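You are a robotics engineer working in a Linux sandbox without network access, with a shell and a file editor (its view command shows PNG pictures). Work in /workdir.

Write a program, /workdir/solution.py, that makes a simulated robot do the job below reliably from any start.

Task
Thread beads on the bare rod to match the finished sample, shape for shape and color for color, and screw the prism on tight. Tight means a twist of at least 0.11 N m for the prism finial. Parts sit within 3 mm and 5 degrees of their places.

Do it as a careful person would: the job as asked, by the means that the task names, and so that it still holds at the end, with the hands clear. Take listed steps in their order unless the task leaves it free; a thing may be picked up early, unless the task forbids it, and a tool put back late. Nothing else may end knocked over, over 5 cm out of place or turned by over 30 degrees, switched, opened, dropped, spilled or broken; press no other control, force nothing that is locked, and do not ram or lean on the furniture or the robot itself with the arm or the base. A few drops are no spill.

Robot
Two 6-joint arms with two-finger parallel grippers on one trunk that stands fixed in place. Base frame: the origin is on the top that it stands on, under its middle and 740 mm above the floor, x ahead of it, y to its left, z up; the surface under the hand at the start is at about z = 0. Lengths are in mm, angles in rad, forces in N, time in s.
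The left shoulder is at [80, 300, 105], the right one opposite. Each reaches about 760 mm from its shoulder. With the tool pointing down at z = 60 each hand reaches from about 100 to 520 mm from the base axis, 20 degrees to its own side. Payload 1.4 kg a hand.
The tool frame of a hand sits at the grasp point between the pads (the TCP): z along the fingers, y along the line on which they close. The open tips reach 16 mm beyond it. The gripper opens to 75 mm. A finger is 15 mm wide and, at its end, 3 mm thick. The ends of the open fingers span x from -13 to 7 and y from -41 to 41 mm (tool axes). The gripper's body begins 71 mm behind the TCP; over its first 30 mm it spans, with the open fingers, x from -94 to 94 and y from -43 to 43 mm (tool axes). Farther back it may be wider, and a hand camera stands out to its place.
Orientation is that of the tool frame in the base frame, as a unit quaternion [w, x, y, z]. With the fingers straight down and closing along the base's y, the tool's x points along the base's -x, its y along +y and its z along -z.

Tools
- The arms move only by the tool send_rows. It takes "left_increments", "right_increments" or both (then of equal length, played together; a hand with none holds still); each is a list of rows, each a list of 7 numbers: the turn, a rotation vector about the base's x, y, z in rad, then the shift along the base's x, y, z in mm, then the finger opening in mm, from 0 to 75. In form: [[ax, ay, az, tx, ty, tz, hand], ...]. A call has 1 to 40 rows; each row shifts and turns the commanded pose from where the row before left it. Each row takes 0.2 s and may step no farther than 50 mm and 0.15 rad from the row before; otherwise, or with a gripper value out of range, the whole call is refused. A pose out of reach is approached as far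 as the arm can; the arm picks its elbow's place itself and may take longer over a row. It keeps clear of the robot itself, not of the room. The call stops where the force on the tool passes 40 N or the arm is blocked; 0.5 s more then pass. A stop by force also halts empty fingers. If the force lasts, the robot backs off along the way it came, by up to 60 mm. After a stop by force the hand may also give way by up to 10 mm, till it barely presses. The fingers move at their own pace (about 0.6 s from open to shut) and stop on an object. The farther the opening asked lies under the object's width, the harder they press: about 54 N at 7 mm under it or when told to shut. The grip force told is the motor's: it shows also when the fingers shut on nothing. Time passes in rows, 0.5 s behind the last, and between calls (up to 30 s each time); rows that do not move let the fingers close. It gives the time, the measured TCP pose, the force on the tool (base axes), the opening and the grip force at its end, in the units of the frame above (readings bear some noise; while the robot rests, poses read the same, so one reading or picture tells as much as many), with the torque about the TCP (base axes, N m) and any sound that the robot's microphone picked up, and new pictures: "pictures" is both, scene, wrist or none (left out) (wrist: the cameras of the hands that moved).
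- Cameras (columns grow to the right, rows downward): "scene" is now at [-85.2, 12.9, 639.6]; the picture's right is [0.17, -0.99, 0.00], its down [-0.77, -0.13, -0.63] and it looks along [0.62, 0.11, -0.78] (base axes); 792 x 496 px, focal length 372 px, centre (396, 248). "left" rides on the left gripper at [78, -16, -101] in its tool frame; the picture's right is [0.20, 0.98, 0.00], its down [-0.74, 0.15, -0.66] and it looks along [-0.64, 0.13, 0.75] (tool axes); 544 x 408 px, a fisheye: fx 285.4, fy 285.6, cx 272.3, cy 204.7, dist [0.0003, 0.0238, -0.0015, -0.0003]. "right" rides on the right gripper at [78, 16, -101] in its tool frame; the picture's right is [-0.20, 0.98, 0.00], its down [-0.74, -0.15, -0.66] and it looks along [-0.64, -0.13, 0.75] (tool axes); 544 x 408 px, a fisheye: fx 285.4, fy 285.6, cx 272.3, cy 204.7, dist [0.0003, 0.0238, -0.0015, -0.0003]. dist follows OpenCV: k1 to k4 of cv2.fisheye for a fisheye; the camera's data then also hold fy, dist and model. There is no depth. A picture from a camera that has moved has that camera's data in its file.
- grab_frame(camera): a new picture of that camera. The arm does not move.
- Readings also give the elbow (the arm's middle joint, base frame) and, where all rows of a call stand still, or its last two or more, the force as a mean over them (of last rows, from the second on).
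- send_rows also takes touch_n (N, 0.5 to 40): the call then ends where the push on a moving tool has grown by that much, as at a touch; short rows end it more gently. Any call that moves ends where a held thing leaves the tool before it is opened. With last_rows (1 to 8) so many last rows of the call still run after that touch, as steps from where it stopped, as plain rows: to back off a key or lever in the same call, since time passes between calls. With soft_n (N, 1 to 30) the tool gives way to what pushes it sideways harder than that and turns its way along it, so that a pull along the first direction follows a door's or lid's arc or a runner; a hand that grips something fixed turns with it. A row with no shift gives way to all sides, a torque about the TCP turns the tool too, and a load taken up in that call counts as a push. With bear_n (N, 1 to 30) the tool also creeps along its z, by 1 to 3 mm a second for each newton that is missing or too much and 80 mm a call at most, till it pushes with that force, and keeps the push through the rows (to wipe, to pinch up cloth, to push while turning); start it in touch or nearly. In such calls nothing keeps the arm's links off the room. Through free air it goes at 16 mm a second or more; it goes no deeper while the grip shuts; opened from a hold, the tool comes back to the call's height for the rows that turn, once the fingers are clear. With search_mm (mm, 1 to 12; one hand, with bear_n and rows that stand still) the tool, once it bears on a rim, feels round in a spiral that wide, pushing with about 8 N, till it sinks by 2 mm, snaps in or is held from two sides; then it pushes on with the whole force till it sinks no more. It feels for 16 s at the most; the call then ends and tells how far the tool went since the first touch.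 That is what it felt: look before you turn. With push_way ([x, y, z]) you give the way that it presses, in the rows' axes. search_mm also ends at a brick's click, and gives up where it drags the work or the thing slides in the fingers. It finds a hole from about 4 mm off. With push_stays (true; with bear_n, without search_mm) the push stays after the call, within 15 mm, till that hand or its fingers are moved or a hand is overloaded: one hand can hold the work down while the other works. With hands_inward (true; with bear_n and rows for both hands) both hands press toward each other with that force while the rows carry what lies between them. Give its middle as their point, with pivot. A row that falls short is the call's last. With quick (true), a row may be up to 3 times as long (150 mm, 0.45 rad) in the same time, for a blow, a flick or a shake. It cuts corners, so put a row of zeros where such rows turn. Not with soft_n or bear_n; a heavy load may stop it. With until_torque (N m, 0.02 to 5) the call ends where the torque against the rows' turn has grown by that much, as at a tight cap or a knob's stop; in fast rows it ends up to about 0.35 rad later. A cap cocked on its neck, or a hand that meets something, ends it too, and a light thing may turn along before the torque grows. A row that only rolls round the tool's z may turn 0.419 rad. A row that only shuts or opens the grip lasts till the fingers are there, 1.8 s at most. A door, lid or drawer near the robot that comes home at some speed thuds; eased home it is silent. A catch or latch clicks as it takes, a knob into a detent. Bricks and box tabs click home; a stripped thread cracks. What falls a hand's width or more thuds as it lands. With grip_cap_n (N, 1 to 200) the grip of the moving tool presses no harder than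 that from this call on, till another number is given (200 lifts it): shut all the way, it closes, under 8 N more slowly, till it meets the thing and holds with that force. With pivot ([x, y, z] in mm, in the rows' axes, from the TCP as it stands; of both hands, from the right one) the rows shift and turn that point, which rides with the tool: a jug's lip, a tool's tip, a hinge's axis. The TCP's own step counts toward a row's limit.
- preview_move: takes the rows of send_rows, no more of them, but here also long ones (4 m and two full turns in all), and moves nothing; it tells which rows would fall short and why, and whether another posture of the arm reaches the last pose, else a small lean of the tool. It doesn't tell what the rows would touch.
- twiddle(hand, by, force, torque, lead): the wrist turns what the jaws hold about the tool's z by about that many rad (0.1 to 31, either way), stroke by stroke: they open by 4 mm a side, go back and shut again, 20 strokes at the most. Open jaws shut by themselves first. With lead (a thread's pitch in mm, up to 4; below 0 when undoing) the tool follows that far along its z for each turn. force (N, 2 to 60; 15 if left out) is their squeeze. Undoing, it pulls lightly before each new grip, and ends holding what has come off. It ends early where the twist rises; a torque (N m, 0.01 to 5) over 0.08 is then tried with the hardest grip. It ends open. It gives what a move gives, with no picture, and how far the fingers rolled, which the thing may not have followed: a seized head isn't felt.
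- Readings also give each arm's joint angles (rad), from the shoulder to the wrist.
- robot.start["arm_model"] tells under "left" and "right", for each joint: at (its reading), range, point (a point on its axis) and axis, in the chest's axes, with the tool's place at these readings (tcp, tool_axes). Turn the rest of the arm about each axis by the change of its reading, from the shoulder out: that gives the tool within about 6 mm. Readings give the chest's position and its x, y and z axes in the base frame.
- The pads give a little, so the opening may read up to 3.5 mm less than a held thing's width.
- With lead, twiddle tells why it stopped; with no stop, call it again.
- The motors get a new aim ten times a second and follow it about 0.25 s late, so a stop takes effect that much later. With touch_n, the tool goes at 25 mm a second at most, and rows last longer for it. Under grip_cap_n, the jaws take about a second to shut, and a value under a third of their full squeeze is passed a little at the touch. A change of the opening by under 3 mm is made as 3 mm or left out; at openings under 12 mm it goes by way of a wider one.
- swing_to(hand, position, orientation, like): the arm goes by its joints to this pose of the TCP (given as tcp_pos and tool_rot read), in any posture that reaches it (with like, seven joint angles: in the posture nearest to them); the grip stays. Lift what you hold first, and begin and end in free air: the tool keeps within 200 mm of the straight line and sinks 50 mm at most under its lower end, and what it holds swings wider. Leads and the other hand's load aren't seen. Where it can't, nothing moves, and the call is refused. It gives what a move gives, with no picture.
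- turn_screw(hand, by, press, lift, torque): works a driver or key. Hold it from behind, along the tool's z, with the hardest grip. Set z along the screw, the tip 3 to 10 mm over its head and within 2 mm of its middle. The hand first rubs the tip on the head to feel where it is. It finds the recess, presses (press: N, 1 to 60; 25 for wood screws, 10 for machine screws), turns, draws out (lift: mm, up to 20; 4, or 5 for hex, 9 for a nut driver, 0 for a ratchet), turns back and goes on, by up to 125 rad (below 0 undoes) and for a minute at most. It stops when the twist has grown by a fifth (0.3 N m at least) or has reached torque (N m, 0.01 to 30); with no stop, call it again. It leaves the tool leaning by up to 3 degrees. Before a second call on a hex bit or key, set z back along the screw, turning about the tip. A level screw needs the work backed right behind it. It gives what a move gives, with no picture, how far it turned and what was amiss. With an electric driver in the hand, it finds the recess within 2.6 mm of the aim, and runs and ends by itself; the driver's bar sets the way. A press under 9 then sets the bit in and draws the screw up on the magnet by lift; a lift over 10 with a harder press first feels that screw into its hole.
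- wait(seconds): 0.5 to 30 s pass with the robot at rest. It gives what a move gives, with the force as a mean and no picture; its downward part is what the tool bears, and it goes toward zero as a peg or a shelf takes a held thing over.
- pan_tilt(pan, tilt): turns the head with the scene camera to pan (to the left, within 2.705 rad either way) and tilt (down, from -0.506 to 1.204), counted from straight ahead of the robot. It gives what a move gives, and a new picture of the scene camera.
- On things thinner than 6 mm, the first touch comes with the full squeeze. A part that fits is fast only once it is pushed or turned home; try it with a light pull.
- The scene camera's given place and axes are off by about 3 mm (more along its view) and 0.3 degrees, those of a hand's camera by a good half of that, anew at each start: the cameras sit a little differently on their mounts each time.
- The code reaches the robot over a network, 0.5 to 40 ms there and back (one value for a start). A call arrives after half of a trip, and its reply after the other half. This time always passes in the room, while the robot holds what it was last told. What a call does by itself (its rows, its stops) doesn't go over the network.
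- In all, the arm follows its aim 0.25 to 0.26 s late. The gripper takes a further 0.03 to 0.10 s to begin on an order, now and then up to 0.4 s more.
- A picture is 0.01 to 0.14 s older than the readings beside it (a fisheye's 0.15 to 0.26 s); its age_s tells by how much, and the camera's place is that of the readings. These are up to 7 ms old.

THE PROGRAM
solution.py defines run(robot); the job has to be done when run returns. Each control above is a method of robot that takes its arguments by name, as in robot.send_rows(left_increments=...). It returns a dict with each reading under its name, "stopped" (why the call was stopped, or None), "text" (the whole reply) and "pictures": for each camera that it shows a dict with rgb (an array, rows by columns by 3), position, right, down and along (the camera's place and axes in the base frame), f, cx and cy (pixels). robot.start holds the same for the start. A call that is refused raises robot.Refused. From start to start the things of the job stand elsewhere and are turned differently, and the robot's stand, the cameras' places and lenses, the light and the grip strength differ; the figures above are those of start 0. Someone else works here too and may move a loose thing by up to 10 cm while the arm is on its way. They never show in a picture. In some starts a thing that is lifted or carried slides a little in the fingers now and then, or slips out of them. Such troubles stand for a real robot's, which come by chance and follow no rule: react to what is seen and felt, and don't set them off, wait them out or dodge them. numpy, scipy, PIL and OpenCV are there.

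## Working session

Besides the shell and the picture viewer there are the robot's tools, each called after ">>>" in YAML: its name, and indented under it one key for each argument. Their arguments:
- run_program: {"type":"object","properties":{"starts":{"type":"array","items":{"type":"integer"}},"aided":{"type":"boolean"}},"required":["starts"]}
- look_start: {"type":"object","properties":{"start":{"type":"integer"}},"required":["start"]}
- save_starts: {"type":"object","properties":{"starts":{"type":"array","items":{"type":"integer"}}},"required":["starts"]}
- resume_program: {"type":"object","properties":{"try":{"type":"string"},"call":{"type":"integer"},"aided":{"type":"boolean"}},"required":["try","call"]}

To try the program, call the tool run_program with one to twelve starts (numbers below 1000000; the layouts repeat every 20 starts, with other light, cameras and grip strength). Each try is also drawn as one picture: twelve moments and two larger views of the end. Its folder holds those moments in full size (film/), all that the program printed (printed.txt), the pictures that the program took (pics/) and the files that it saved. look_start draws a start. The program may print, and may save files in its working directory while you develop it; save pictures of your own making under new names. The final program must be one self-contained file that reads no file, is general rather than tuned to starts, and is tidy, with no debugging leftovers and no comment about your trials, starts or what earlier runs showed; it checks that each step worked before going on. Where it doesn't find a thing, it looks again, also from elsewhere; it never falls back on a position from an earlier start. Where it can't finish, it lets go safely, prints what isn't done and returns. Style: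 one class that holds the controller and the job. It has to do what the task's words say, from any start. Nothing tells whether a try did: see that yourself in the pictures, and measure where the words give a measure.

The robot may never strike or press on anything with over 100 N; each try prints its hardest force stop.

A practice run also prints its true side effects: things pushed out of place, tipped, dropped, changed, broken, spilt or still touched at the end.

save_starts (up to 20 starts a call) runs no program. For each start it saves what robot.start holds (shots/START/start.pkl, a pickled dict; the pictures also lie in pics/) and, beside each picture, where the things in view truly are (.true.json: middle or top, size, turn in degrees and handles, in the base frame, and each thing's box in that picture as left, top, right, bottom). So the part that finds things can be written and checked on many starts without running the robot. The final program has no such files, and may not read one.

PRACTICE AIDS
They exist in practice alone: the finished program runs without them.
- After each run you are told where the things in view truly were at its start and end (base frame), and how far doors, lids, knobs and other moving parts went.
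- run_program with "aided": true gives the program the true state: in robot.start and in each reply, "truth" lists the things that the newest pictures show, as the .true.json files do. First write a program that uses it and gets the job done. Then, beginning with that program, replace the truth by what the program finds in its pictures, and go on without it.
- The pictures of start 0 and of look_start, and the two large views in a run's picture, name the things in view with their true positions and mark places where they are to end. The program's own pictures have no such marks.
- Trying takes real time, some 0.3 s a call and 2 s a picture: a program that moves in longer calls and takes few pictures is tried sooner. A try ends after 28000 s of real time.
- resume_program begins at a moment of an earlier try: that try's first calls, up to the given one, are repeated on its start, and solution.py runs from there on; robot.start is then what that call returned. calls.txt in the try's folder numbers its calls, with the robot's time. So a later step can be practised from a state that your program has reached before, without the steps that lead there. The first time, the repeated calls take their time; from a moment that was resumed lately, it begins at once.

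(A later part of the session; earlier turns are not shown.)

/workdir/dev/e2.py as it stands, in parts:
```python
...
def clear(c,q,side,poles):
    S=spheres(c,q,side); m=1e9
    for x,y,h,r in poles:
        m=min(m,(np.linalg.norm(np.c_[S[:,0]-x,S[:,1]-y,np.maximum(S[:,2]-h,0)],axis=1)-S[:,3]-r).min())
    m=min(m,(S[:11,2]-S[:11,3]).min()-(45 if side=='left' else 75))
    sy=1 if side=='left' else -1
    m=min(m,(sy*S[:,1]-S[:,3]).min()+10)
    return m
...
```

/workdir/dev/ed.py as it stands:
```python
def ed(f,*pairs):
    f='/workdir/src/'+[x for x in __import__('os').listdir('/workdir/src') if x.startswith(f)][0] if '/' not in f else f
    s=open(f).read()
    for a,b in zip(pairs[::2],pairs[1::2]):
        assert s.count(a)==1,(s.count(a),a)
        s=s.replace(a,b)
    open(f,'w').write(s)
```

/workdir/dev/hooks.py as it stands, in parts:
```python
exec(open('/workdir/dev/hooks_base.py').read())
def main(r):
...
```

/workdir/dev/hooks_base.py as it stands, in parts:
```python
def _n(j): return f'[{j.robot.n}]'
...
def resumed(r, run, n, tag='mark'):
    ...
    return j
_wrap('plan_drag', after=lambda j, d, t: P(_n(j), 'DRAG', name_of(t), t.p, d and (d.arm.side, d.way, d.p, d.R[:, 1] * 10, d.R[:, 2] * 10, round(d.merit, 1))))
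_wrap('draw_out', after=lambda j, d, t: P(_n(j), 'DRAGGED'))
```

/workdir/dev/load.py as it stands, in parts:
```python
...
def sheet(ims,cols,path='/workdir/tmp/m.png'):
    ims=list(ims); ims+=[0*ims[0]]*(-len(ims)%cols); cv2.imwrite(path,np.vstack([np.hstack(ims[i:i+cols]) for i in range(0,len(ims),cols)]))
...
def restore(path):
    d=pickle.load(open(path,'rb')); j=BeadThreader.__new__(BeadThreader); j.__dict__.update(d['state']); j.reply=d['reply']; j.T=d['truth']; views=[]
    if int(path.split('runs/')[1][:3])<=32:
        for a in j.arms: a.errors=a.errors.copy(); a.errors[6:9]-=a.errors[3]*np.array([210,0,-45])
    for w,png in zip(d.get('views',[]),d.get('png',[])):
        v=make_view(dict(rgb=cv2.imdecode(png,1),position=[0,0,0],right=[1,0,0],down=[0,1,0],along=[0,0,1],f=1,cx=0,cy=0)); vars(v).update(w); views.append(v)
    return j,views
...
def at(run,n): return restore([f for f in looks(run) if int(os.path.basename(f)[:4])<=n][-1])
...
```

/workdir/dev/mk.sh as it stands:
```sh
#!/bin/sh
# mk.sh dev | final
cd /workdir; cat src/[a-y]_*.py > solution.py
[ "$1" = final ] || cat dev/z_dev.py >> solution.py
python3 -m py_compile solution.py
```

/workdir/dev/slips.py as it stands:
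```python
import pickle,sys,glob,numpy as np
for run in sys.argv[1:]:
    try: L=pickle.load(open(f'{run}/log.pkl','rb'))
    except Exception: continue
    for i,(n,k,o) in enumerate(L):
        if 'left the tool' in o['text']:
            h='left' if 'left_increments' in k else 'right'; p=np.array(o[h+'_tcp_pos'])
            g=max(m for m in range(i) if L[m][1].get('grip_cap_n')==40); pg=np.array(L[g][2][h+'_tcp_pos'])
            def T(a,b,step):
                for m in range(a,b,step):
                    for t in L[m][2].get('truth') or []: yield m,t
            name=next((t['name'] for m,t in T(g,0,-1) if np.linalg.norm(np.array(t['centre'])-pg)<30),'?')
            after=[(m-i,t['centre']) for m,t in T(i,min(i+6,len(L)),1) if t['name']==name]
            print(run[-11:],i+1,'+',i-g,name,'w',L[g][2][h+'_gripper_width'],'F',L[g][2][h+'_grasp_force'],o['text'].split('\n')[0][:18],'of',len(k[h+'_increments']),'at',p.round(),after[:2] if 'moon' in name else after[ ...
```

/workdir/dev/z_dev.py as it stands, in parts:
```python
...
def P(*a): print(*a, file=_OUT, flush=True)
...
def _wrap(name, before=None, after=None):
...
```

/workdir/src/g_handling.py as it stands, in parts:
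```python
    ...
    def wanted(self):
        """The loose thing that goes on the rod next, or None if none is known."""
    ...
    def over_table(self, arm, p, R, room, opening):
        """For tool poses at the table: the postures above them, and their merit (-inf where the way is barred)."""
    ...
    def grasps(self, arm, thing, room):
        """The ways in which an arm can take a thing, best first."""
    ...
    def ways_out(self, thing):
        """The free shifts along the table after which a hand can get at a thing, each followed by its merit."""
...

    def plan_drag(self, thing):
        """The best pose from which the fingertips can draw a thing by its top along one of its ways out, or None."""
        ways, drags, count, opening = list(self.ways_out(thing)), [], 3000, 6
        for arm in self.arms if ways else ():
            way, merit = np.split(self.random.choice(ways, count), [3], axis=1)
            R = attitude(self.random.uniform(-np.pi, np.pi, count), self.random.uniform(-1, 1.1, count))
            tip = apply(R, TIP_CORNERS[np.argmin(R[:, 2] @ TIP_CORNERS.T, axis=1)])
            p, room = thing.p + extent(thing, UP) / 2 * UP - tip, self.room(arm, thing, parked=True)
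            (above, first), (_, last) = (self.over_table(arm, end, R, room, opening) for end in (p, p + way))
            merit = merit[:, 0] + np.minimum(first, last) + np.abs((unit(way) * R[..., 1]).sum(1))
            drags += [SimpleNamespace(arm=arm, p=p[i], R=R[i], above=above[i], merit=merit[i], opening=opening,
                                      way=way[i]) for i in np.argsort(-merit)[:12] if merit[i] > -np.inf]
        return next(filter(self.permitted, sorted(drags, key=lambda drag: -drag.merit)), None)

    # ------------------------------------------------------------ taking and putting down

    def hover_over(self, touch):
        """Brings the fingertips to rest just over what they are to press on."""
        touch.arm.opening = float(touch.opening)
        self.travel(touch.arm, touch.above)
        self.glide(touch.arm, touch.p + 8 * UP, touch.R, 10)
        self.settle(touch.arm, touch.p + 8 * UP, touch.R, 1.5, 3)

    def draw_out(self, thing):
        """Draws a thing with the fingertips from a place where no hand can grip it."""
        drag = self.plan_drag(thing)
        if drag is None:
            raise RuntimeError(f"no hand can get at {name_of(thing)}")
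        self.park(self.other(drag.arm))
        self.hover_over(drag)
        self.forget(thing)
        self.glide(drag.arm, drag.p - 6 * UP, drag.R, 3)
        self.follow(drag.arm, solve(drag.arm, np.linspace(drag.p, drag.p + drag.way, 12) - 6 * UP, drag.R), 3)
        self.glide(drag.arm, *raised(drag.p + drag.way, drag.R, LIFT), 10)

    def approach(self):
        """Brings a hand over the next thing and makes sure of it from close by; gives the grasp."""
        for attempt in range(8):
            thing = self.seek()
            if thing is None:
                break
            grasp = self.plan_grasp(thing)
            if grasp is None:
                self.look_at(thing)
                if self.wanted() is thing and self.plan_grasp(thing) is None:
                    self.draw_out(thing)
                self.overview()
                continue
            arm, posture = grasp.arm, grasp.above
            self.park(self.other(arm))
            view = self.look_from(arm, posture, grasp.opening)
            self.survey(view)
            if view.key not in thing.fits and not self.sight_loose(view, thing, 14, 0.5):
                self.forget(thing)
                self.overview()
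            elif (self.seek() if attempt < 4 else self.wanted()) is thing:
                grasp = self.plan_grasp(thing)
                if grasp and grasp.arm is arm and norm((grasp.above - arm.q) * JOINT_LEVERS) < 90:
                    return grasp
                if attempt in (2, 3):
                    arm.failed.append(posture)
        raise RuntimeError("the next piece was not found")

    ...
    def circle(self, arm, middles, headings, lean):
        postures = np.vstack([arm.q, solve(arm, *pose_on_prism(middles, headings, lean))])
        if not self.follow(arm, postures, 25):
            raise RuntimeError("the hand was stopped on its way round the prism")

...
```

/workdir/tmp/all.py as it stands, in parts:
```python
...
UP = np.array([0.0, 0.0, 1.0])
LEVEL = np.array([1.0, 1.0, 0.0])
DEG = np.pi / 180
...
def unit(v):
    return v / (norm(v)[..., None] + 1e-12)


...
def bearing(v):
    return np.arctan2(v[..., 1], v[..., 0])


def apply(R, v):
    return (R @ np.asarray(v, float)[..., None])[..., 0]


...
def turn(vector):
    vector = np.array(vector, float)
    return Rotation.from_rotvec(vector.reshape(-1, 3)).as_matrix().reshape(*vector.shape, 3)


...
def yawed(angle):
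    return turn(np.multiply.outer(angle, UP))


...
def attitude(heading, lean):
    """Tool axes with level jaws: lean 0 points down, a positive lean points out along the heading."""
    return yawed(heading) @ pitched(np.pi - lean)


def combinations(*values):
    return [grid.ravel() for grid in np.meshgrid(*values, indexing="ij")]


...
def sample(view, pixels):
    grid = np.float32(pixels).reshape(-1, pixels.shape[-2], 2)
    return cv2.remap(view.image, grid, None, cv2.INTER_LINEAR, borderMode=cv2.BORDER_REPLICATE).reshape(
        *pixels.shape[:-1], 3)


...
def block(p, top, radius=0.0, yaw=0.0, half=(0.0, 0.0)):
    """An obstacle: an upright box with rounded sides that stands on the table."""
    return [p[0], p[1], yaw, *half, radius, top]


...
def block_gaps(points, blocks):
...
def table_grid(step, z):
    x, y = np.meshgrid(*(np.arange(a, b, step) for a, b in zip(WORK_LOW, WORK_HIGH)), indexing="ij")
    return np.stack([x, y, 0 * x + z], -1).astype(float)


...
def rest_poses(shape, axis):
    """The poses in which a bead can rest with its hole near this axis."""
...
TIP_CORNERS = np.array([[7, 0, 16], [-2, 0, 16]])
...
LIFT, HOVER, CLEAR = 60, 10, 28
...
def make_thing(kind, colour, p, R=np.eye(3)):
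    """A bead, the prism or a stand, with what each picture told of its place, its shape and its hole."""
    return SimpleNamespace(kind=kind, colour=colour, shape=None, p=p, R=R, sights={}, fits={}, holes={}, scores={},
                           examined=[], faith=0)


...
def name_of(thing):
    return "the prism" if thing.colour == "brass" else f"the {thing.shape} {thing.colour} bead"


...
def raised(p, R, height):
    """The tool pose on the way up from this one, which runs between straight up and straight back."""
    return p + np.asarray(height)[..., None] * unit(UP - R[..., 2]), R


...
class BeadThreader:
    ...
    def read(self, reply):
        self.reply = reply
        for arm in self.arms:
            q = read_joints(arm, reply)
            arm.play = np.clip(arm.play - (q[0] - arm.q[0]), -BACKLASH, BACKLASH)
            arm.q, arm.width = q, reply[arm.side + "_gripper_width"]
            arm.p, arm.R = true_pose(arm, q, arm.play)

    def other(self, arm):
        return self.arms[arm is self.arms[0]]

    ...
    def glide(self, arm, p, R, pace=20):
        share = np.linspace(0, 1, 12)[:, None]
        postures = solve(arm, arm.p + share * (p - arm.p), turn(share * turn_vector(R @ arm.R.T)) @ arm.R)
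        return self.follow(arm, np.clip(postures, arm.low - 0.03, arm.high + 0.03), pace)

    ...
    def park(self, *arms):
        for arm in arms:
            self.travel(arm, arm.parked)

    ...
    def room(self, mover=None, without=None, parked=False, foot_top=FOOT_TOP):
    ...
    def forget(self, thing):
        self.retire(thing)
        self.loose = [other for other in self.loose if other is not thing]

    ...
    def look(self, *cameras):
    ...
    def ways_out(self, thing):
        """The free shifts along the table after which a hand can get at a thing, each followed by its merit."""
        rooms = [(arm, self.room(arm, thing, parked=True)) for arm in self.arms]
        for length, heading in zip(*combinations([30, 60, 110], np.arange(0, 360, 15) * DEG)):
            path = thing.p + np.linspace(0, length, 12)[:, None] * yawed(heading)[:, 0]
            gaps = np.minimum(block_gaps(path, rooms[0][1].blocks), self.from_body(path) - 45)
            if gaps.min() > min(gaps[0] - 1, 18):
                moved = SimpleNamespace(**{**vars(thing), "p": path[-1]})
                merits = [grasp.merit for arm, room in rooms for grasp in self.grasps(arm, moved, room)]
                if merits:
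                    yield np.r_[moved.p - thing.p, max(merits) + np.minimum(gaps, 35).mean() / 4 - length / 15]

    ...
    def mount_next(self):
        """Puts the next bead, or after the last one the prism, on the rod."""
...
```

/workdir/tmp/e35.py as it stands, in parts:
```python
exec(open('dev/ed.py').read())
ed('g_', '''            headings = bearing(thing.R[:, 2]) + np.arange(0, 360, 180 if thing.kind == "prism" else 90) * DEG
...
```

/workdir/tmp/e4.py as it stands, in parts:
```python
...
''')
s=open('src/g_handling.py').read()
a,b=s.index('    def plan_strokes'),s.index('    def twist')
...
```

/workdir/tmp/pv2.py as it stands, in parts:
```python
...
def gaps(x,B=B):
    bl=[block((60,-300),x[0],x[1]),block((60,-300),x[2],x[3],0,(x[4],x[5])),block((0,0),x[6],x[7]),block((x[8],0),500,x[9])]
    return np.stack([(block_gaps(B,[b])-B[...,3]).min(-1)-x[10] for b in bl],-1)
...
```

View /workdir/tmp/m.png

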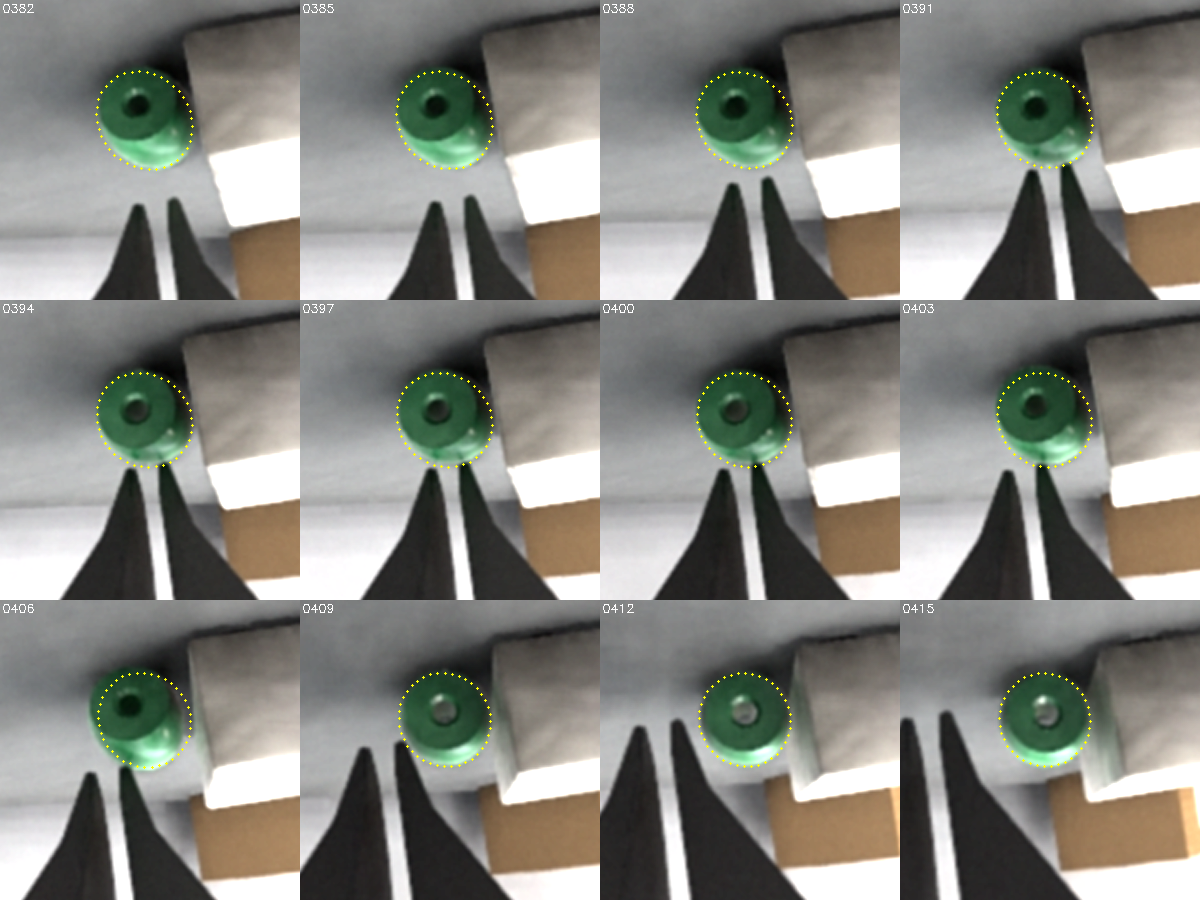

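```bash
cd /workdir && cat > tmp/e36.py <<'EOF'
exec(open('dev/ed.py').read())
s=open('src/g_handling.py').read()
a=s.index('    def plan_drag('); b=s.index('    # ------------------------------------------------------------ taking and')
s=s[:a]+'''    def plan_push(self, thing):
        """The best pose from which the fingertips can push a thing along one of its ways out, or None."""
        ways, pushes, uniform, count, opening = list(self.ways_out(thing)), [], self.random.uniform, 3000, 5
        for arm in self.arms if ways else ():
            way, merit = np.split(self.random.choice(ways, count), [3], axis=1)
            aside, back = uniform(-1, 1, count) ** 3, uniform(24, 55, (count, 1))
            R = attitude(bearing(way) + aside + np.pi * np.arange(count), uniform(-0.9, 0.9, count))
            middle = thing.p - 2 * UP - apply(R, TIP_CORNERS[np.argmin(R[:, 2] @ TIP_CORNERS.T, axis=1)])
            p, end = middle - back * unit(way), middle + way - 10 * unit(way)
            above, ease = self.over_table(arm, p, R, self.room(arm, parked=True), opening)
            for place in np.linspace(p, end, 4)[1:]:
                ease = np.minimum(ease, self.over_table(arm, place, R, self.room(arm, thing, parked=True), opening)[1])
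            merit = ease + (merit - back / 15)[:, 0] - 3 * np.abs(aside)
            pushes += [SimpleNamespace(arm=arm, p=p[i], R=R[i], above=above[i], merit=merit[i], opening=opening,
                                       end=end[i]) for i in np.argsort(-merit)[:12] if merit[i] > -np.inf]
        return next(filter(self.permitted, sorted(pushes, key=lambda push: -push.merit)), None)

'''+s[b:]
a=s.index('    def draw_out('); b=s.index('    def approach(')
s=s[:a]+'''    def push_out(self, thing):
        """Pushes a thing with the fingertips from a place where no hand can grip it."""
        push = self.plan_push(thing)
        if push is None:
            raise RuntimeError(f"no hand can get at {name_of(thing)}")
        self.park(self.other(push.arm))
        self.hover_over(push)
        self.forget(thing)
        if self.glide(push.arm, push.p, push.R, 3):
            self.glide(push.arm, push.end, push.R, 3)
        self.glide(push.arm, *raised(push.arm.p, push.R, LIFT), 10)

'''+s[b:]
s=s.replace('self.draw_out(','self.push_out(').replace('just over what they are to press on','just over the place where they are to work')
open('src/g_handling.py','w').write(s)
ed('dev/hooks_base.py',"_wrap('plan_drag', after=lambda j, d, t: P(_n(j), 'DRAG', name_of(t), t.p, d and (d.arm.side, d.way,","_wrap('plan_push', after=lambda j, d, t: P(_n(j), 'PUSH', name_of(t), t.p, d and (d.arm.side, d.end,","_wrap('draw_out', after=lambda j, d, t: P(_n(j), 'DRAGGED'))","_wrap('push_out', after=lambda j, d, t: P(_n(j), 'PUSHED'))")
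EOF
python3 tmp/e36.py; cat > tmp/t35.py <<'EOF'
exec(open('dev/load.py').read())
BeadThreader.permitted=lambda s,g:True
j,v=at('034_start56',371)
t=j.wanted(); print(name_of(t),t.p,t.R[:,2], j.sample.p, bearing(j.sample.R[:,0])/DEG)
for k in range(3):
    t0=time.time(); d=j.plan_push(t); print(d and (d.arm.side,d.p,d.end,d.R[:,1],d.R[:,2],d.merit),time.time()-t0)
EOF
python3 tmp/t35.py
cat > tmp/map.py <<'EOF'
exec(open('dev/load.py').read())
BeadThreader.permitted=lambda s,g:True
ims=[]
for run in sys.argv[1:]:
    j,_=restore(sorted(glob.glob(f'runs/{run}/st/*_mark.pkl'))[5]); rng=np.random.default_rng(0)
    im=np.full((440,660,3),255,np.uint8); px=lambda p:(int(330-p[1]/2),int(380-p[0]/2))
    B=j.room(parked=True).blocks+[block(a.base,100,45) for a in j.arms]
    G=table_grid(4,5).reshape(-1,3)
    for p in G[block_gaps(G,B)<=0]: cv2.circle(im,px(p),1,(150,150,150),-1)
    S=rng.uniform([-60,-600,12],[700,600,12],(12000,3)); g=block_gaps(S,B); S=np.r_[S[(g>12)&(g<14)][:160],S[g>20][:120]]
    for p in S:
        t=make_thing('bead','green',p,rest_poses('barrel',yawed(rng.uniform(0,6.3))[0])[0]); t.shape='barrel'
        j.loose.append(t)
        ok=any(j.grasps(a,t,j.room(a,t,parked=True)) for a in j.arms)
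        d=None if ok else j.plan_push(t)
        cv2.circle(im,px(p),4,(0,160,0) if ok else (0,200,255) if d else (0,0,255),-1)
        if d: cv2.line(im,px(p),px(p+d.end-d.p),(255,0,0))
        j.loose.pop()
    ims.append(im)
sheet(ims,2)
EOF
time python3 tmp/map.py 034_start56 034_start45 034_start82 034_start53
```

```text
the barrel green bead [533.31  78.83  12.09] [-0.53 -0.85 -0.  ] [493.23 142.5   31.  ] 55.11109733827782
None 1.4903905391693115
None 1.4337389469146729
None 1.5395047664642334
Still running in the background as job /tmp/bash_jobs.1000/17d8316c2d4f (pid 6747).
```

View /workdir/tmp/m.png

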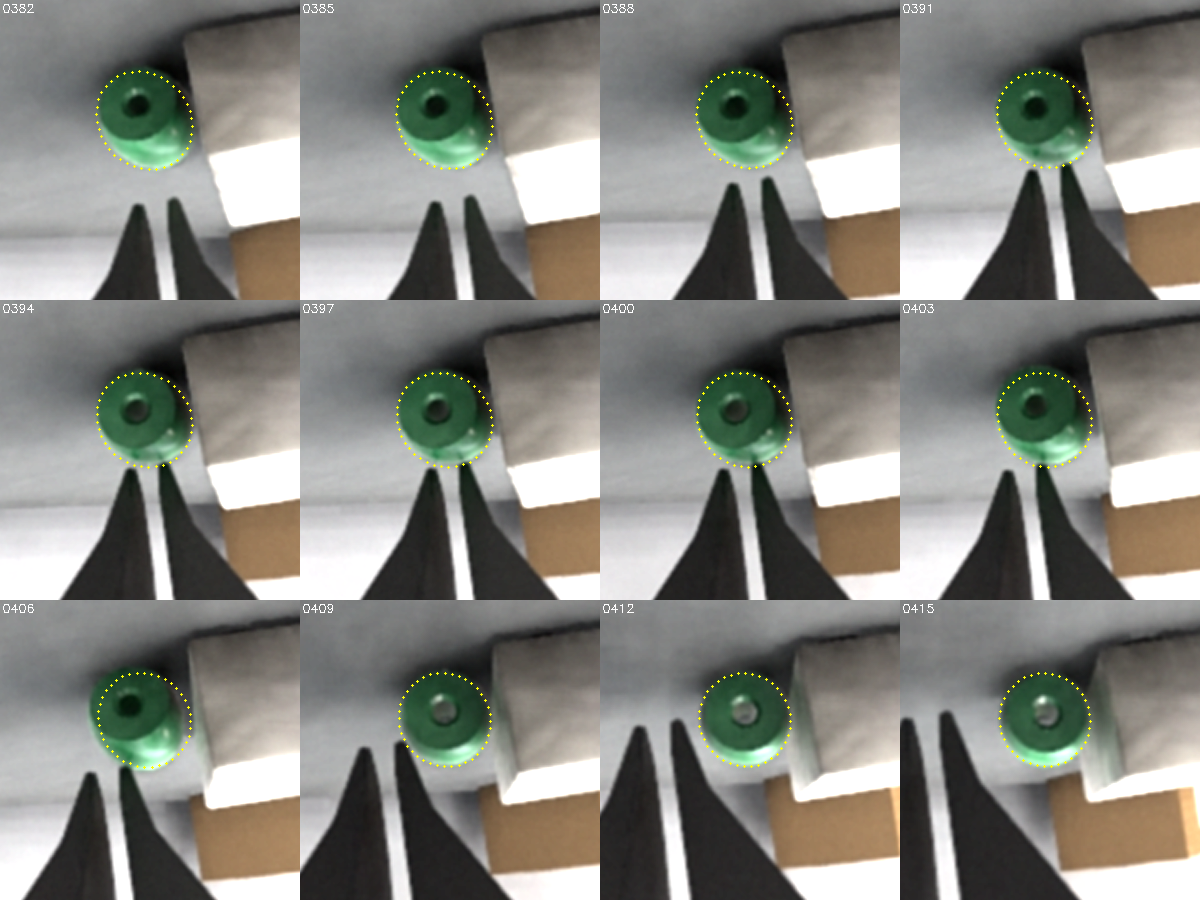

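```bash
cd /workdir && kill -- -$(cat /tmp/bash_jobs.1000/17d8316c2d4f/pid); cat > tmp/e37.py <<'EOF'
s=open('src/g_handling.py').read()
a=s.index('    def plan_push('); b=s.index('    # ------------------------------------------------------------ taking and')
s=s[:a]+'''    def plan_push(self, thing):
        """The best pose from which the fingertips can push a thing along one of its ways out, or None."""
        ways, pushes, uniform, count, opening = list(self.ways_out(thing)), [], self.random.uniform, 6000, 4
        for arm in self.arms if ways else ():
            way, merit = np.split(self.random.choice(ways, count), [3], axis=1)
            R = turn(uniform(-0.7, 0.7, (count, 3)) * LEVEL) @ attitude(uniform(-np.pi, np.pi, count), 0)
            middle, back = thing.p - R @ TIP_CORNERS.mean(0), uniform(24, 50, (count, 1))
            p, end = middle - back * unit(way), middle + way - 10 * unit(way)
            above, ease = self.over_table(arm, p, R, self.room(arm, parked=True), opening)
            room = self.room(arm, thing, parked=True)
            for place in np.linspace(p, end, 4)[1:]:
                free = ease > -np.inf
                ease[free] = np.minimum(ease[free], self.over_table(arm, place[free], R[free], room, opening)[1])
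            merit = ease + (merit - back / 15)[:, 0] - 6 * R[:, 2, 2] - np.abs((unit(way) * R[..., 1]).sum(1))
            pushes += [SimpleNamespace(arm=arm, p=p[i], R=R[i], above=above[i], merit=merit[i], opening=opening,
                                       end=end[i]) for i in np.argsort(-merit)[:12] if merit[i] > -np.inf]
        return next(filter(self.permitted, sorted(pushes, key=lambda push: -push.merit)), None)

'''+s[b:]
open('src/g_handling.py','w').write(s)
EOF
python3 tmp/e37.py; python3 tmp/t35.py
```

```text
the barrel green bead [533.31  78.83  12.09] [-0.53 -0.85 -0.  ] [493.23 142.5   31.  ] 55.11109733827782
('right', array([548.02, 101.17,  24.88]), array([479.76, -17.05,  24.88]), array([-0.44,  0.78,  0.44]), array([ 0.35,  0.61, -0.71]), np.float64(10.43570090954314)) 1.1958603858947754
('right', array([548.9 , 105.58,  25.57]), array([478.93, -15.62,  25.57]), array([-0.85,  0.53,  0.03]), array([ 0.34,  0.59, -0.74]), np.float64(9.413914506775654)) 1.1811399459838867
None 1.1777355670928955
```

```bash
cd /workdir && cat > tmp/e38.py <<'EOF'
exec(open('dev/ed.py').read())
ed('g_','''combinations([30, 60, 110], np.arange(0, 360, 15) * DEG)):
            path = thing.p + np.linspace(0, length, 12)[:, None] * yawed(heading)[:, 0]
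''','''combinations([30, 55, 80, 120], np.arange(0, 360, 5) * DEG)):
            path = thing.p + np.r_[0, np.linspace(-26, length, 14)][:, None] * yawed(heading)[:, 0]
''','min(gaps[0] - 1, 18)','min(gaps[0] - 2.5, 18)',
'''            middle, back = thing.p - R @ TIP_CORNERS.mean(0), uniform(24, 50, (count, 1))
''','''            middle = thing.p + uniform(-3, 3, (count, 3)) - R @ TIP_CORNERS.mean(0)
            back = uniform(24, 50, (count, 1))
''')
EOF
python3 tmp/e38.py; python3 tmp/t35.py; sed -i 's/\[:160\]/[:90]/; s/\[:120\]/[:40]/' tmp/map.py; time python3 tmp/map.py 034_start56 034_start45
```

```text
the barrel green bead [533.31  78.83  12.09] [-0.53 -0.85 -0.  ] [493.23 142.5   31.  ] 55.11109733827782
('right', array([549.49, 104.78,  24.72]), array([500.15,  34.32,  24.72]), array([-0.27,  0.91,  0.31]), array([ 0.5 ,  0.4 , -0.76]), np.float64(11.18563386679919)) 1.1895151138305664
('left', array([551.53, 104.53,  26.58]), array([488.48,  14.49,  26.58]), array([0.49, 0.78, 0.39]), array([ 0.45,  0.16, -0.88]), np.float64(12.776832283755336)) 1.2063376903533936
('right', array([551.06, 104.  ,  25.44]), array([502.97,  35.32,  25.44]), array([-0.17,  0.9 ,  0.39]), array([ 0.49,  0.42, -0.76]), np.float64(11.943609762611207)) 1.2097716331481934
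real	2m41.664s
user	2m33.586s
sys	0m6.999s
```

View /workdir/tmp/m.png

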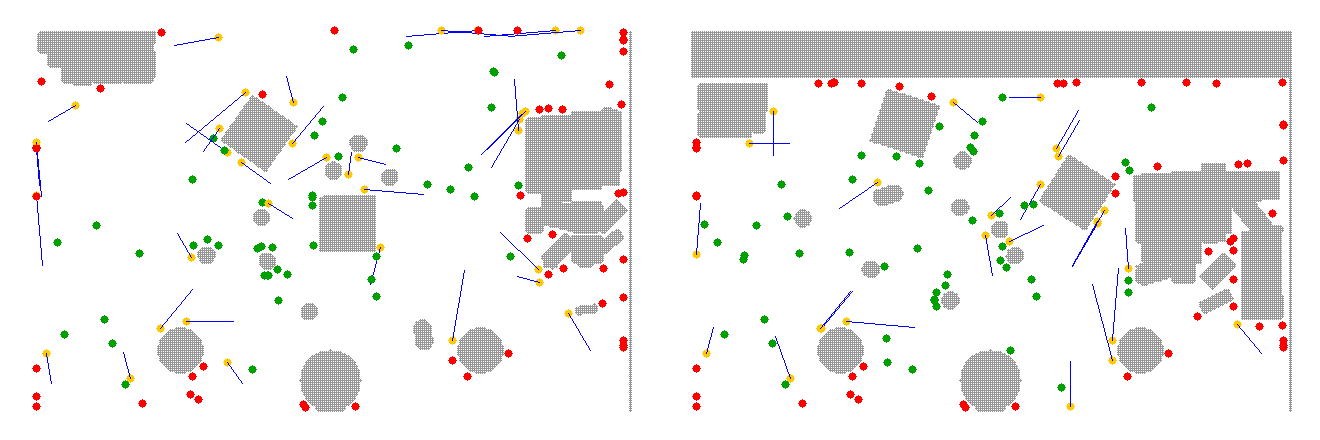

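```bash
cd /workdir && cat > dev/hooks.py <<'EOF'
exec(open('/workdir/dev/hooks_base.py').read())
def main(r):
    j = resumed(r, '034_start56', 371, 'look')
    f = BeadThreader.push_out
    def logged(j, t):
        s = j.follow
        def g(arm, *a):
            o = s(arm, *a); j.look(arm); P(_n(j), '   at', arm.p, j.reply[arm.side + '_force'], arm.width, [t['centre'] for t in r.T['barrel jade bead']]); return o
        j.follow = g
        try: f(j, t)
        finally: del j.follow
    BeadThreader.push_out = logged
    j.mount_next()
EOF
sh dev/mk.sh dev
```

```text
(no output)
```

>>> resume_program:
  try: "034_start56"
  call: 371
  aided: true

```text
start 56: the program ran to its end; ended at 616 s after 9 calls; force stops 0; side effects: none; picture: runs/037_start56/film.png
truly, at the start (base frame, mm): marble foot middle [310.0, -33.0, 132.0], turned -89.0 degrees; flat onyx bead middle [139.0, 126.0, 7.0], turned -69.0 degrees; round amethyst bead middle [260.0, 185.0, 14.0], turned 143.0 degrees; flat moonstone bead middle [306.0, -139.0, 7.0], turned -55.0 degrees; faceted lapis bead middle [469.0, 319.0, 13.0], turned -155.0 degrees; cube amber bead middle [154.0, -29.0, 11.0], turned 22.0 degrees; barrel jade bead middle [472.0, -55.0, 13.0], turned 10.0 degrees; flat moonstone bead middle [236.0, 127.0, 7.0], turned -84.0 degrees; round rose quartz bead middle [134.0, 44.0, 14.0], turned -47.0 degrees; cube lapis bead middle [248.0, 249.0, 11.0], turned -62.0 degrees; faceted amethyst bead middle [416.0, -6.0, 13.0], turned -72.0 degrees; prism finial middle [87.0, -174.0, 17.0], turned 3.0 degrees; medium ring cone middle [312.0, -405.0, 34.0], turned -90.0 degrees; finished sample middle [491.0, 144.0, 158.0], turned -125.0 degrees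; barrel amber bead middle [323.0, 139.0, 13.0], turned -53.0 degrees; square post middle [392.0, -470.0, 14.0], turned 4.0 degrees
truly, at the end (base frame, mm): marble foot middle [310.0, -33.0, 132.0], turned -89.0 degrees; flat onyx bead middle [310.0, -34.0, 43.0], turned -112.0 degrees; round amethyst bead middle [310.0, -33.0, 64.0], turned 114.0 degrees; flat moonstone bead middle [311.0, -33.0, 85.0], turned -49.0 degrees; faceted lapis bead middle [310.0, -33.0, 105.0], turned 148.0 degrees; cube amber bead middle [311.0, -33.0, 129.0], turned 80.0 degrees; barrel jade bead middle [532.0, 82.0, 12.0], turned -33.0 degrees; flat moonstone bead middle [236.0, 127.0, 7.0], turned -84.0 degrees; round rose quartz bead middle [134.0, 44.0, 14.0], turned -47.0 degrees; cube lapis bead middle [248.0, 249.0, 11.0], turned -62.0 degrees; faceted amethyst bead middle [416.0, -6.0, 13.0], turned -72.0 degrees; prism finial middle [87.0, -174.0, 17.0], turned 3.0 degrees; medium ring cone middle [312.0, -405.0, 34.0], turned -90.0 degrees; medium ring cone middle [242.0, -440.0, 34.0], turned -90.0 degrees; short ring cone middle [317.0, -472.0, 26.0], turned -90.0 degrees; tall ring cone middle [242.0, -510.0, 42.0], turned -90.0 degrees
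^^^^^^^^^^^^^^^^^^^^^^^^^^^^^^^^^^^^^^^^^^^^^^^^^^^^^^^^^^^^^^^^^^^^^^^^^^
  File "solution.py", line 1933, in _dump
    os.makedirs('st', exist_ok=True); pickle.dump(dict(state=_state(j), truth=j.robot.T, reply={k: v for k, v in j.reply.items() if k != 'pictures'}, **extra), open(f'st/{j.robot.n:04d}_{tag}.pkl', 'wb'))
                                      ~~~~~~~~~~~^^^^^^^^^^^^^^^^^^^^^^^^^^^^^^^^^^^^^^^^^^^^^^^^^^^^^^^^^^^^^^^^^^^^^^^^^^^^^^^^^^^^^^^^^^^^^^^^^^^^^^^^^^^^^^^^^^^^^^^^^^^^^^^^^^^^^^^^^^^^^^^^^^^^^^^^^^^
AttributeError: Can't get local object 'main.<locals>.logged.<locals>.g'
```

```bash
cd /workdir && grep -v 'stops so far' runs/037_start56/out.txt | grep -v survey | head -50; python3 dev/slips.py runs/03[0-4]_* 2>&1 | tail -50
```

```text
[377] PUSH the barrel green bead [533.   78.5  12.1] ('left', array([502.4,  34.4,  25.4]), array([549.6, 101.8,  25.4]), array([2.6, 8.1, 5.3]), array([ 5.5,  3.3, -7.7]), np.float64(11.7))
Traceback (most recent call last):
  File "solution.py", line 1951, in run
    try: main(r)
         ~~~~^^^
  File "<string>", line 13, in main
  File "solution.py", line 1925, in g
    try: r = f(j, *a, **k)
             ~^^^^^^^^^^^^
  File "solution.py", line 1925, in g
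    try: r = f(j, *a, **k)
             ~^^^^^^^^^^^^
  File "solution.py", line 1715, in mount_next
    arm = next((arm for arm in self.arms if arm.load), None) or self.take(self.approach())
                                                                          ~~~~~~~~~~~~~^^
  File "solution.py", line 1925, in g
    try: r = f(j, *a, **k)
             ~^^^^^^^^^^^^
  File "solution.py", line 1523, in approach
    self.push_out(thing)
    ~~~~~~~~~~~~~^^^^^^^
  File "<string>", line 10, in logged
  File "solution.py", line 1925, in g
    try: r = f(j, *a, **k)
             ~^^^^^^^^^^^^
  File "solution.py", line 1506, in push_out
    self.park(self.other(push.arm))
    ~~~~~~~~~^^^^^^^^^^^^^^^^^^^^^^
  File "solution.py", line 992, in park
    self.travel(arm, arm.parked)
    ~~~~~~~~~~~^^^^^^^^^^^^^^^^^
  File "solution.py", line 1925, in g
    try: r = f(j, *a, **k)
             ~^^^^^^^^^^^^
  File "solution.py", line 984, in travel
    self.follow(arm, np.vstack([joint_line(a, b) for a, b in zip(path, path[1:])]), 40)
    ~~~~~~~~~~~^^^^^^^^^^^^^^^^^^^^^^^^^^^^^^^^^^^^^^^^^^^^^^^^^^^^^^^^^^^^^^^^^^^^^^^^
  File "<string>", line 8, in g
  File "solution.py", line 1929, in g
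    if after: after(j, r, *a)
              ~~~~~^^^^^^^^^^
  File "solution.py", line 1935, in _looked
    _dump(j, 'look', views=[{k: v for k, v in vars(w).items() if k != 'image'} for w in views], png=[cv2.imencode('.png', j.robot.pics[w.camera.side]['rgb'])[1] for w in views])
    ~~~~~^^^^^^^^^^^^^^^^^^^^^^^^^^^^^^^^^^^^^^^^^^^^^^^^^^^^^^^^^^^^^^^^^^^^^^^^^^^^^^^^^^^^^^^^^^^^^^^^^^^^^^^^^^^^^^^^^^^^^^^^^^^^^^^^^^^^^^^^^^^^^^^^^^^^^^^^^^^^^^^^^^^^^^^^
  File "solution.py", line 1933, in _dump
    os.makedirs('st', exist_ok=True); pickle.dump(dict(state=_state(j), truth=j.robot.T, reply={k: v for k, v in j.reply.items() if k != 'pictures'}, **extra), open(f'st/{j.robot.n:04d}_{tag}.pkl', 'wb'))
                                      ~~~~~~~~~~~^^^^^^^^^^^^^^^^^^^^^^^^^^^^^^^^^^^^^^^^^^^^^^^^^^^^^^^^^^^^^^^^^^^^^^^^^^^^^^^^^^^^^^^^^^^^^^^^^^^^^^^^^^^^^^^^^^^^^^^^^^^^^^^^^^^^^^^^^^^^^^^^^^^^^^^^^^^
AttributeError: Can't get local object 'main.<locals>.logged.<locals>.g'

calls 380 real 14 cpu 4
030_start32 152 + 1 round amethyst bead w 31.5 F 38.2 t: 264.4 of 7 at [320. -47.  78.] [(0, [456.0, -76.0, 15.0])] [(5, [455.0, -95.0, 15.0])]
030_start42 107 + 1 flat onyx bead w 33.4 F 33.6 t: 193.1 of 7 at [ 187. -172.   80.] [(0, [201.0, -174.0, 7.0])] [(5, [201.0, -174.0, 7.0])]
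030_start42 340 + 1 cube amber bead w 21.5 F 33.1 t: 550.3 of 8 at [357. 206.  71.] [(0, [373.0, 205.0, 11.0])] [(5, [373.0, 205.0, 11.0])]
030_start46 262 + 2 faceted lapis bead w 30.0 F 33.6 t: 399.4 of 16 at [420. 109. 231.] [(0, [476.0, 139.0, 15.0])] [(5, [477.0, 139.0, 15.0])]
030_start48 150 + 2 round amethyst bead w 31.2 F 33.1 t: 266.2 of 13 at [280. 109. 139.] [(0, [188.0, 157.0, 15.0])] [(5, [193.0, 154.0, 15.0])]
030_start48 351 + 1 flat moonstone bead w 33.3 F 33.0 t: 499.6 of 7 at [ 343. -199.   78.] [(0, [352.0, -206.0, 7.0]), (0, [261.0, 221.0, 7.0])] [(5, [261.0, 221.0, 7.0])]
030_start48 783 + 1 prism finial w 33.1 F 32.1 t: 1074.0 of 7 at [110.  38.  73.] [(0, [105.0, 39.0, 16.0])] [(5, [105.0, 39.0, 16.0])]
032_start43 394 + 2 flat moonstone bead w 35.6 F 36.1 t: 630.0 of 13 at [ 235. -121.  238.] [(0, [270.0, -137.0, 7.0]), (0, [149.0, -75.0, 85.0])] [(5, [149.0, -75.0, 85.0])]
032_start58 512 + 2 cube lapis bead w 21.2 F 34.7 t: 799.1 of 15 at [391. 259. 138.] [(0, [381.0, 321.0, 11.0])] [(5, [381.0, 321.0, 11.0])]
032_start67 283 + 2 round amethyst bead w 29.6 F 33.0 t: 394.3 of 13 at [422. 161. 182.] [(0, [245.0, 160.0, 16.0])] [(5, [245.0, 160.0, 16.0])]
032_start71 382 + 1 flat moonstone bead w 35.0 F 33.9 t: 603.1 of 6 at [ 501. -133.   57.] [(0, [502.0, -122.0, 7.0]), (0, [303.0, 40.0, 85.0])] [(5, [303.0, 40.0, 85.0])]
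032_start71 399 + 2 flat moonstone bead w 33.0 F 37.5 t: 630.0 of 16 at [355.  23. 356.] [(0, [500.0, 96.0, 9.0]), (0, [303.0, 40.0, 85.0])] [(5, [303.0, 40.0, 85.0])]
033_start50 97 + 2 flat onyx bead w 35.5 F 40.7 t: 180.7 of 24 at [ 262. -181.  105.] [(0, [200.0, -184.0, 7.0])] [(5, [200.0, -184.0, 7.0])]
34_start107 197 + 2 ? w 33.3 F 32.6 t: 321.3 of 14 at [300. -29. 245.] [] []
034_start50 461 + 2 flat moonstone bead w 33.0 F 40.9 t: 637.5 of 16 at [411. 234. 110.] [(0, [323.0, 370.0, 85.0]), (0, [416.0, 216.0, 7.0])] [(5, [416.0, 216.0, 7.0])]
034_start56 353 + 2 barrel jade bead w 23.0 F 35.5 t: 562.0 of 14 at [429. -59. 227.] [(0, [532.0, 82.0, 12.0])] [(5, [532.0, 82.0, 12.0])]
034_start66 594 + 2 prism finial w 33.4 F 35.2 t: 882.1 of 8 at [270. -94.  84.] [(0, [292.0, -232.0, 16.0])] [(5, [292.0, -232.0, 16.0])]
034_start87 449 + 1 ? w 33.1 F 32.1 t: 677.6 of 7 at [187. -73.  89.] [] []
```

```bash
cd /workdir && cat > dev/hooks.py <<'EOF'
exec(open('/workdir/dev/hooks_base.py').read())
_ON = []
_wrap('push_out', before=lambda j, t: _ON.append(1), after=lambda j, r, t: _ON.clear())
_wrap('glide', after=lambda j, o, arm, *a: _ON and (j.look(arm), P(_n(j), '   at', arm.p, j.reply[arm.side + '_force'], arm.width, [t['centre'] for t in j.robot.T['barrel jade bead']])))
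def main(r):
    j = resumed(r, '034_start56', 371, 'look')
    j.mount_next()
EOF
sh dev/mk.sh dev
```

```text
(no output)
```

>>> resume_program:
  try: "034_start56"
  call: 371
  aided: true

```text
start 56: the program ran to its end; ended at 770 s after 102 calls; force stops 0; side effects: none; picture: runs/038_start56/film.png
truly, at the start (base frame, mm): marble foot middle [310.0, -33.0, 132.0], turned -89.0 degrees; flat onyx bead middle [139.0, 126.0, 7.0], turned -69.0 degrees; round amethyst bead middle [260.0, 185.0, 14.0], turned 143.0 degrees; flat moonstone bead middle [306.0, -139.0, 7.0], turned -55.0 degrees; faceted lapis bead middle [469.0, 319.0, 13.0], turned -155.0 degrees; cube amber bead middle [154.0, -29.0, 11.0], turned 22.0 degrees; barrel jade bead middle [472.0, -55.0, 13.0], turned 10.0 degrees; flat moonstone bead middle [236.0, 127.0, 7.0], turned -84.0 degrees; round rose quartz bead middle [134.0, 44.0, 14.0], turned -47.0 degrees; cube lapis bead middle [248.0, 249.0, 11.0], turned -62.0 degrees; faceted amethyst bead middle [416.0, -6.0, 13.0], turned -72.0 degrees; prism finial middle [87.0, -174.0, 17.0], turned 3.0 degrees; medium ring cone middle [312.0, -405.0, 34.0], turned -90.0 degrees; finished sample middle [491.0, 144.0, 158.0], turned -125.0 degrees; barrel amber bead middle [323.0, 139.0, 13.0], turned -53.0 degrees; square post middle [392.0, -470.0, 14.0], turned 4.0 degrees
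truly, at the end (base frame, mm): marble foot middle [310.0, -33.0, 132.0], turned -89.0 degrees; flat onyx bead middle [310.0, -34.0, 43.0], turned -112.0 degrees; round amethyst bead middle [310.0, -33.0, 64.0], turned 114.0 degrees; flat moonstone bead middle [311.0, -33.0, 85.0], turned -49.0 degrees; faceted lapis bead middle [310.0, -33.0, 105.0], turned 148.0 degrees; cube amber bead middle [311.0, -34.0, 128.0], turned 80.0 degrees; barrel jade bead middle [310.0, -34.0, 152.0], turned -112.0 degrees; flat moonstone bead middle [236.0, 127.0, 7.0], turned -84.0 degrees; round rose quartz bead middle [134.0, 44.0, 14.0], turned -47.0 degrees; cube lapis bead middle [248.0, 249.0, 11.0], turned -62.0 degrees; faceted amethyst bead middle [416.0, -6.0, 13.0], turned -72.0 degrees; prism finial middle [87.0, -174.0, 17.0], turned 3.0 degrees; barrel amber bead middle [323.0, 139.0, 13.0], turned -53.0 degrees; round jade bead middle [404.0, -118.0, 14.0], turned -154.0 degrees; finished sample middle [491.0, 144.0, 158.0], turned -125.0 degrees
```

```bash
cd /workdir && grep -v 'stops so far' runs/038_start56/out.txt | grep -v survey | cut -c1-220 | head -30
```

```text
[377] PUSH the barrel green bead [532.9  78.5  12.1] ('left', array([502.2,  34.4,  25.4]), array([549.4, 101.8,  25.4]), array([2.6, 8.1, 5.3]), array([ 5.5,  3.3, -7.7]), np.float64(11.6))
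[382]    at [548.3  99.2  37.1] [-1.2, -0.5, -0.1] 3.6 [[532.0, 82.0, 12.0]]
[384]   settle [-0.3 -1.2 -0.7]
[387]    at [549.8 101.2  24.9] [-0.7, -0.4, 1.3] 3.6 [[532.0, 82.0, 12.0]]
[390]    at [505.9  39.5  26.2] [0.0, 1.2, 0.1] 3.6 [[495.0, 25.0, 12.0]]
[393]    at [491.8  32.3  80.1] [0.3, -0.1, -0.4] 3.6 [[495.0, 25.0, 12.0]]
[393] PUSHED
[405] APPROACH the barrel green bead [496.4  24.   12.1] tilt 90 right lean 30 merit 8.2 relay
[408]   settle [ 0.6 -1.1 -0.1]
[410]   settle [-0.1 -0.6 -0.9]
[414]   settle [ 0.7 -0.   0. ]
[416] TAKEN width 22.6 24.2 [0.8 0.  7.8]
[419]   settle [-0.4 -0.   0. ]
[422] PUT [ 300.4 -216.8   12.1]
[435] APPROACH the barrel green bead [ 302.2 -215.3   12.1] tilt 90 right lean -7 merit 14.3 
[436]   settle [0.6 0.7 1.6]
[438]   settle [-0.4  0.8  0. ]
[439]   settle [-0.5  0.4 -0.7]
[441] TAKEN width 22.6 24.2 [ 0.  -0.   5.6]
[443]   settle [ 0.5 -0.1 -1.3]
[445]   load [0.1 0.3 4.7] [0.2 0.7 0. ] end [293.1 -54.8 290.2] m 0.04
[445]   rod [315.1 -32.2 263.9] [3.  2.4 0.4] [array([-0.2, -0.2, -0. ])] m [0.47]
[446]   settle [-0.5  0.3  2.7]
[450]   rod [312.9 -34.7 263.2] [ 0.9 -0.2 -0.3] [array([-0., -0., -0.]), array([-0.1,  0. ,  0.3])] m [0.66, 0.71]
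[450]   load [-1.6 -0.1  7. ] [1.  0.5 0. ] end [313.1 -32.7 277.5] m 0.6
[457]   settle [-0.7  0.5  0.5]
[464] ENTER None [-0.3  0.8 -8.4] h 46
[467]   load [-1.7  0.   6.9] [0.5 0.8 0. ] end [312.4 -34.1 254.8] m 0.55
[473]   SHOWS True 0.96
[473] MOUNTED 6
```

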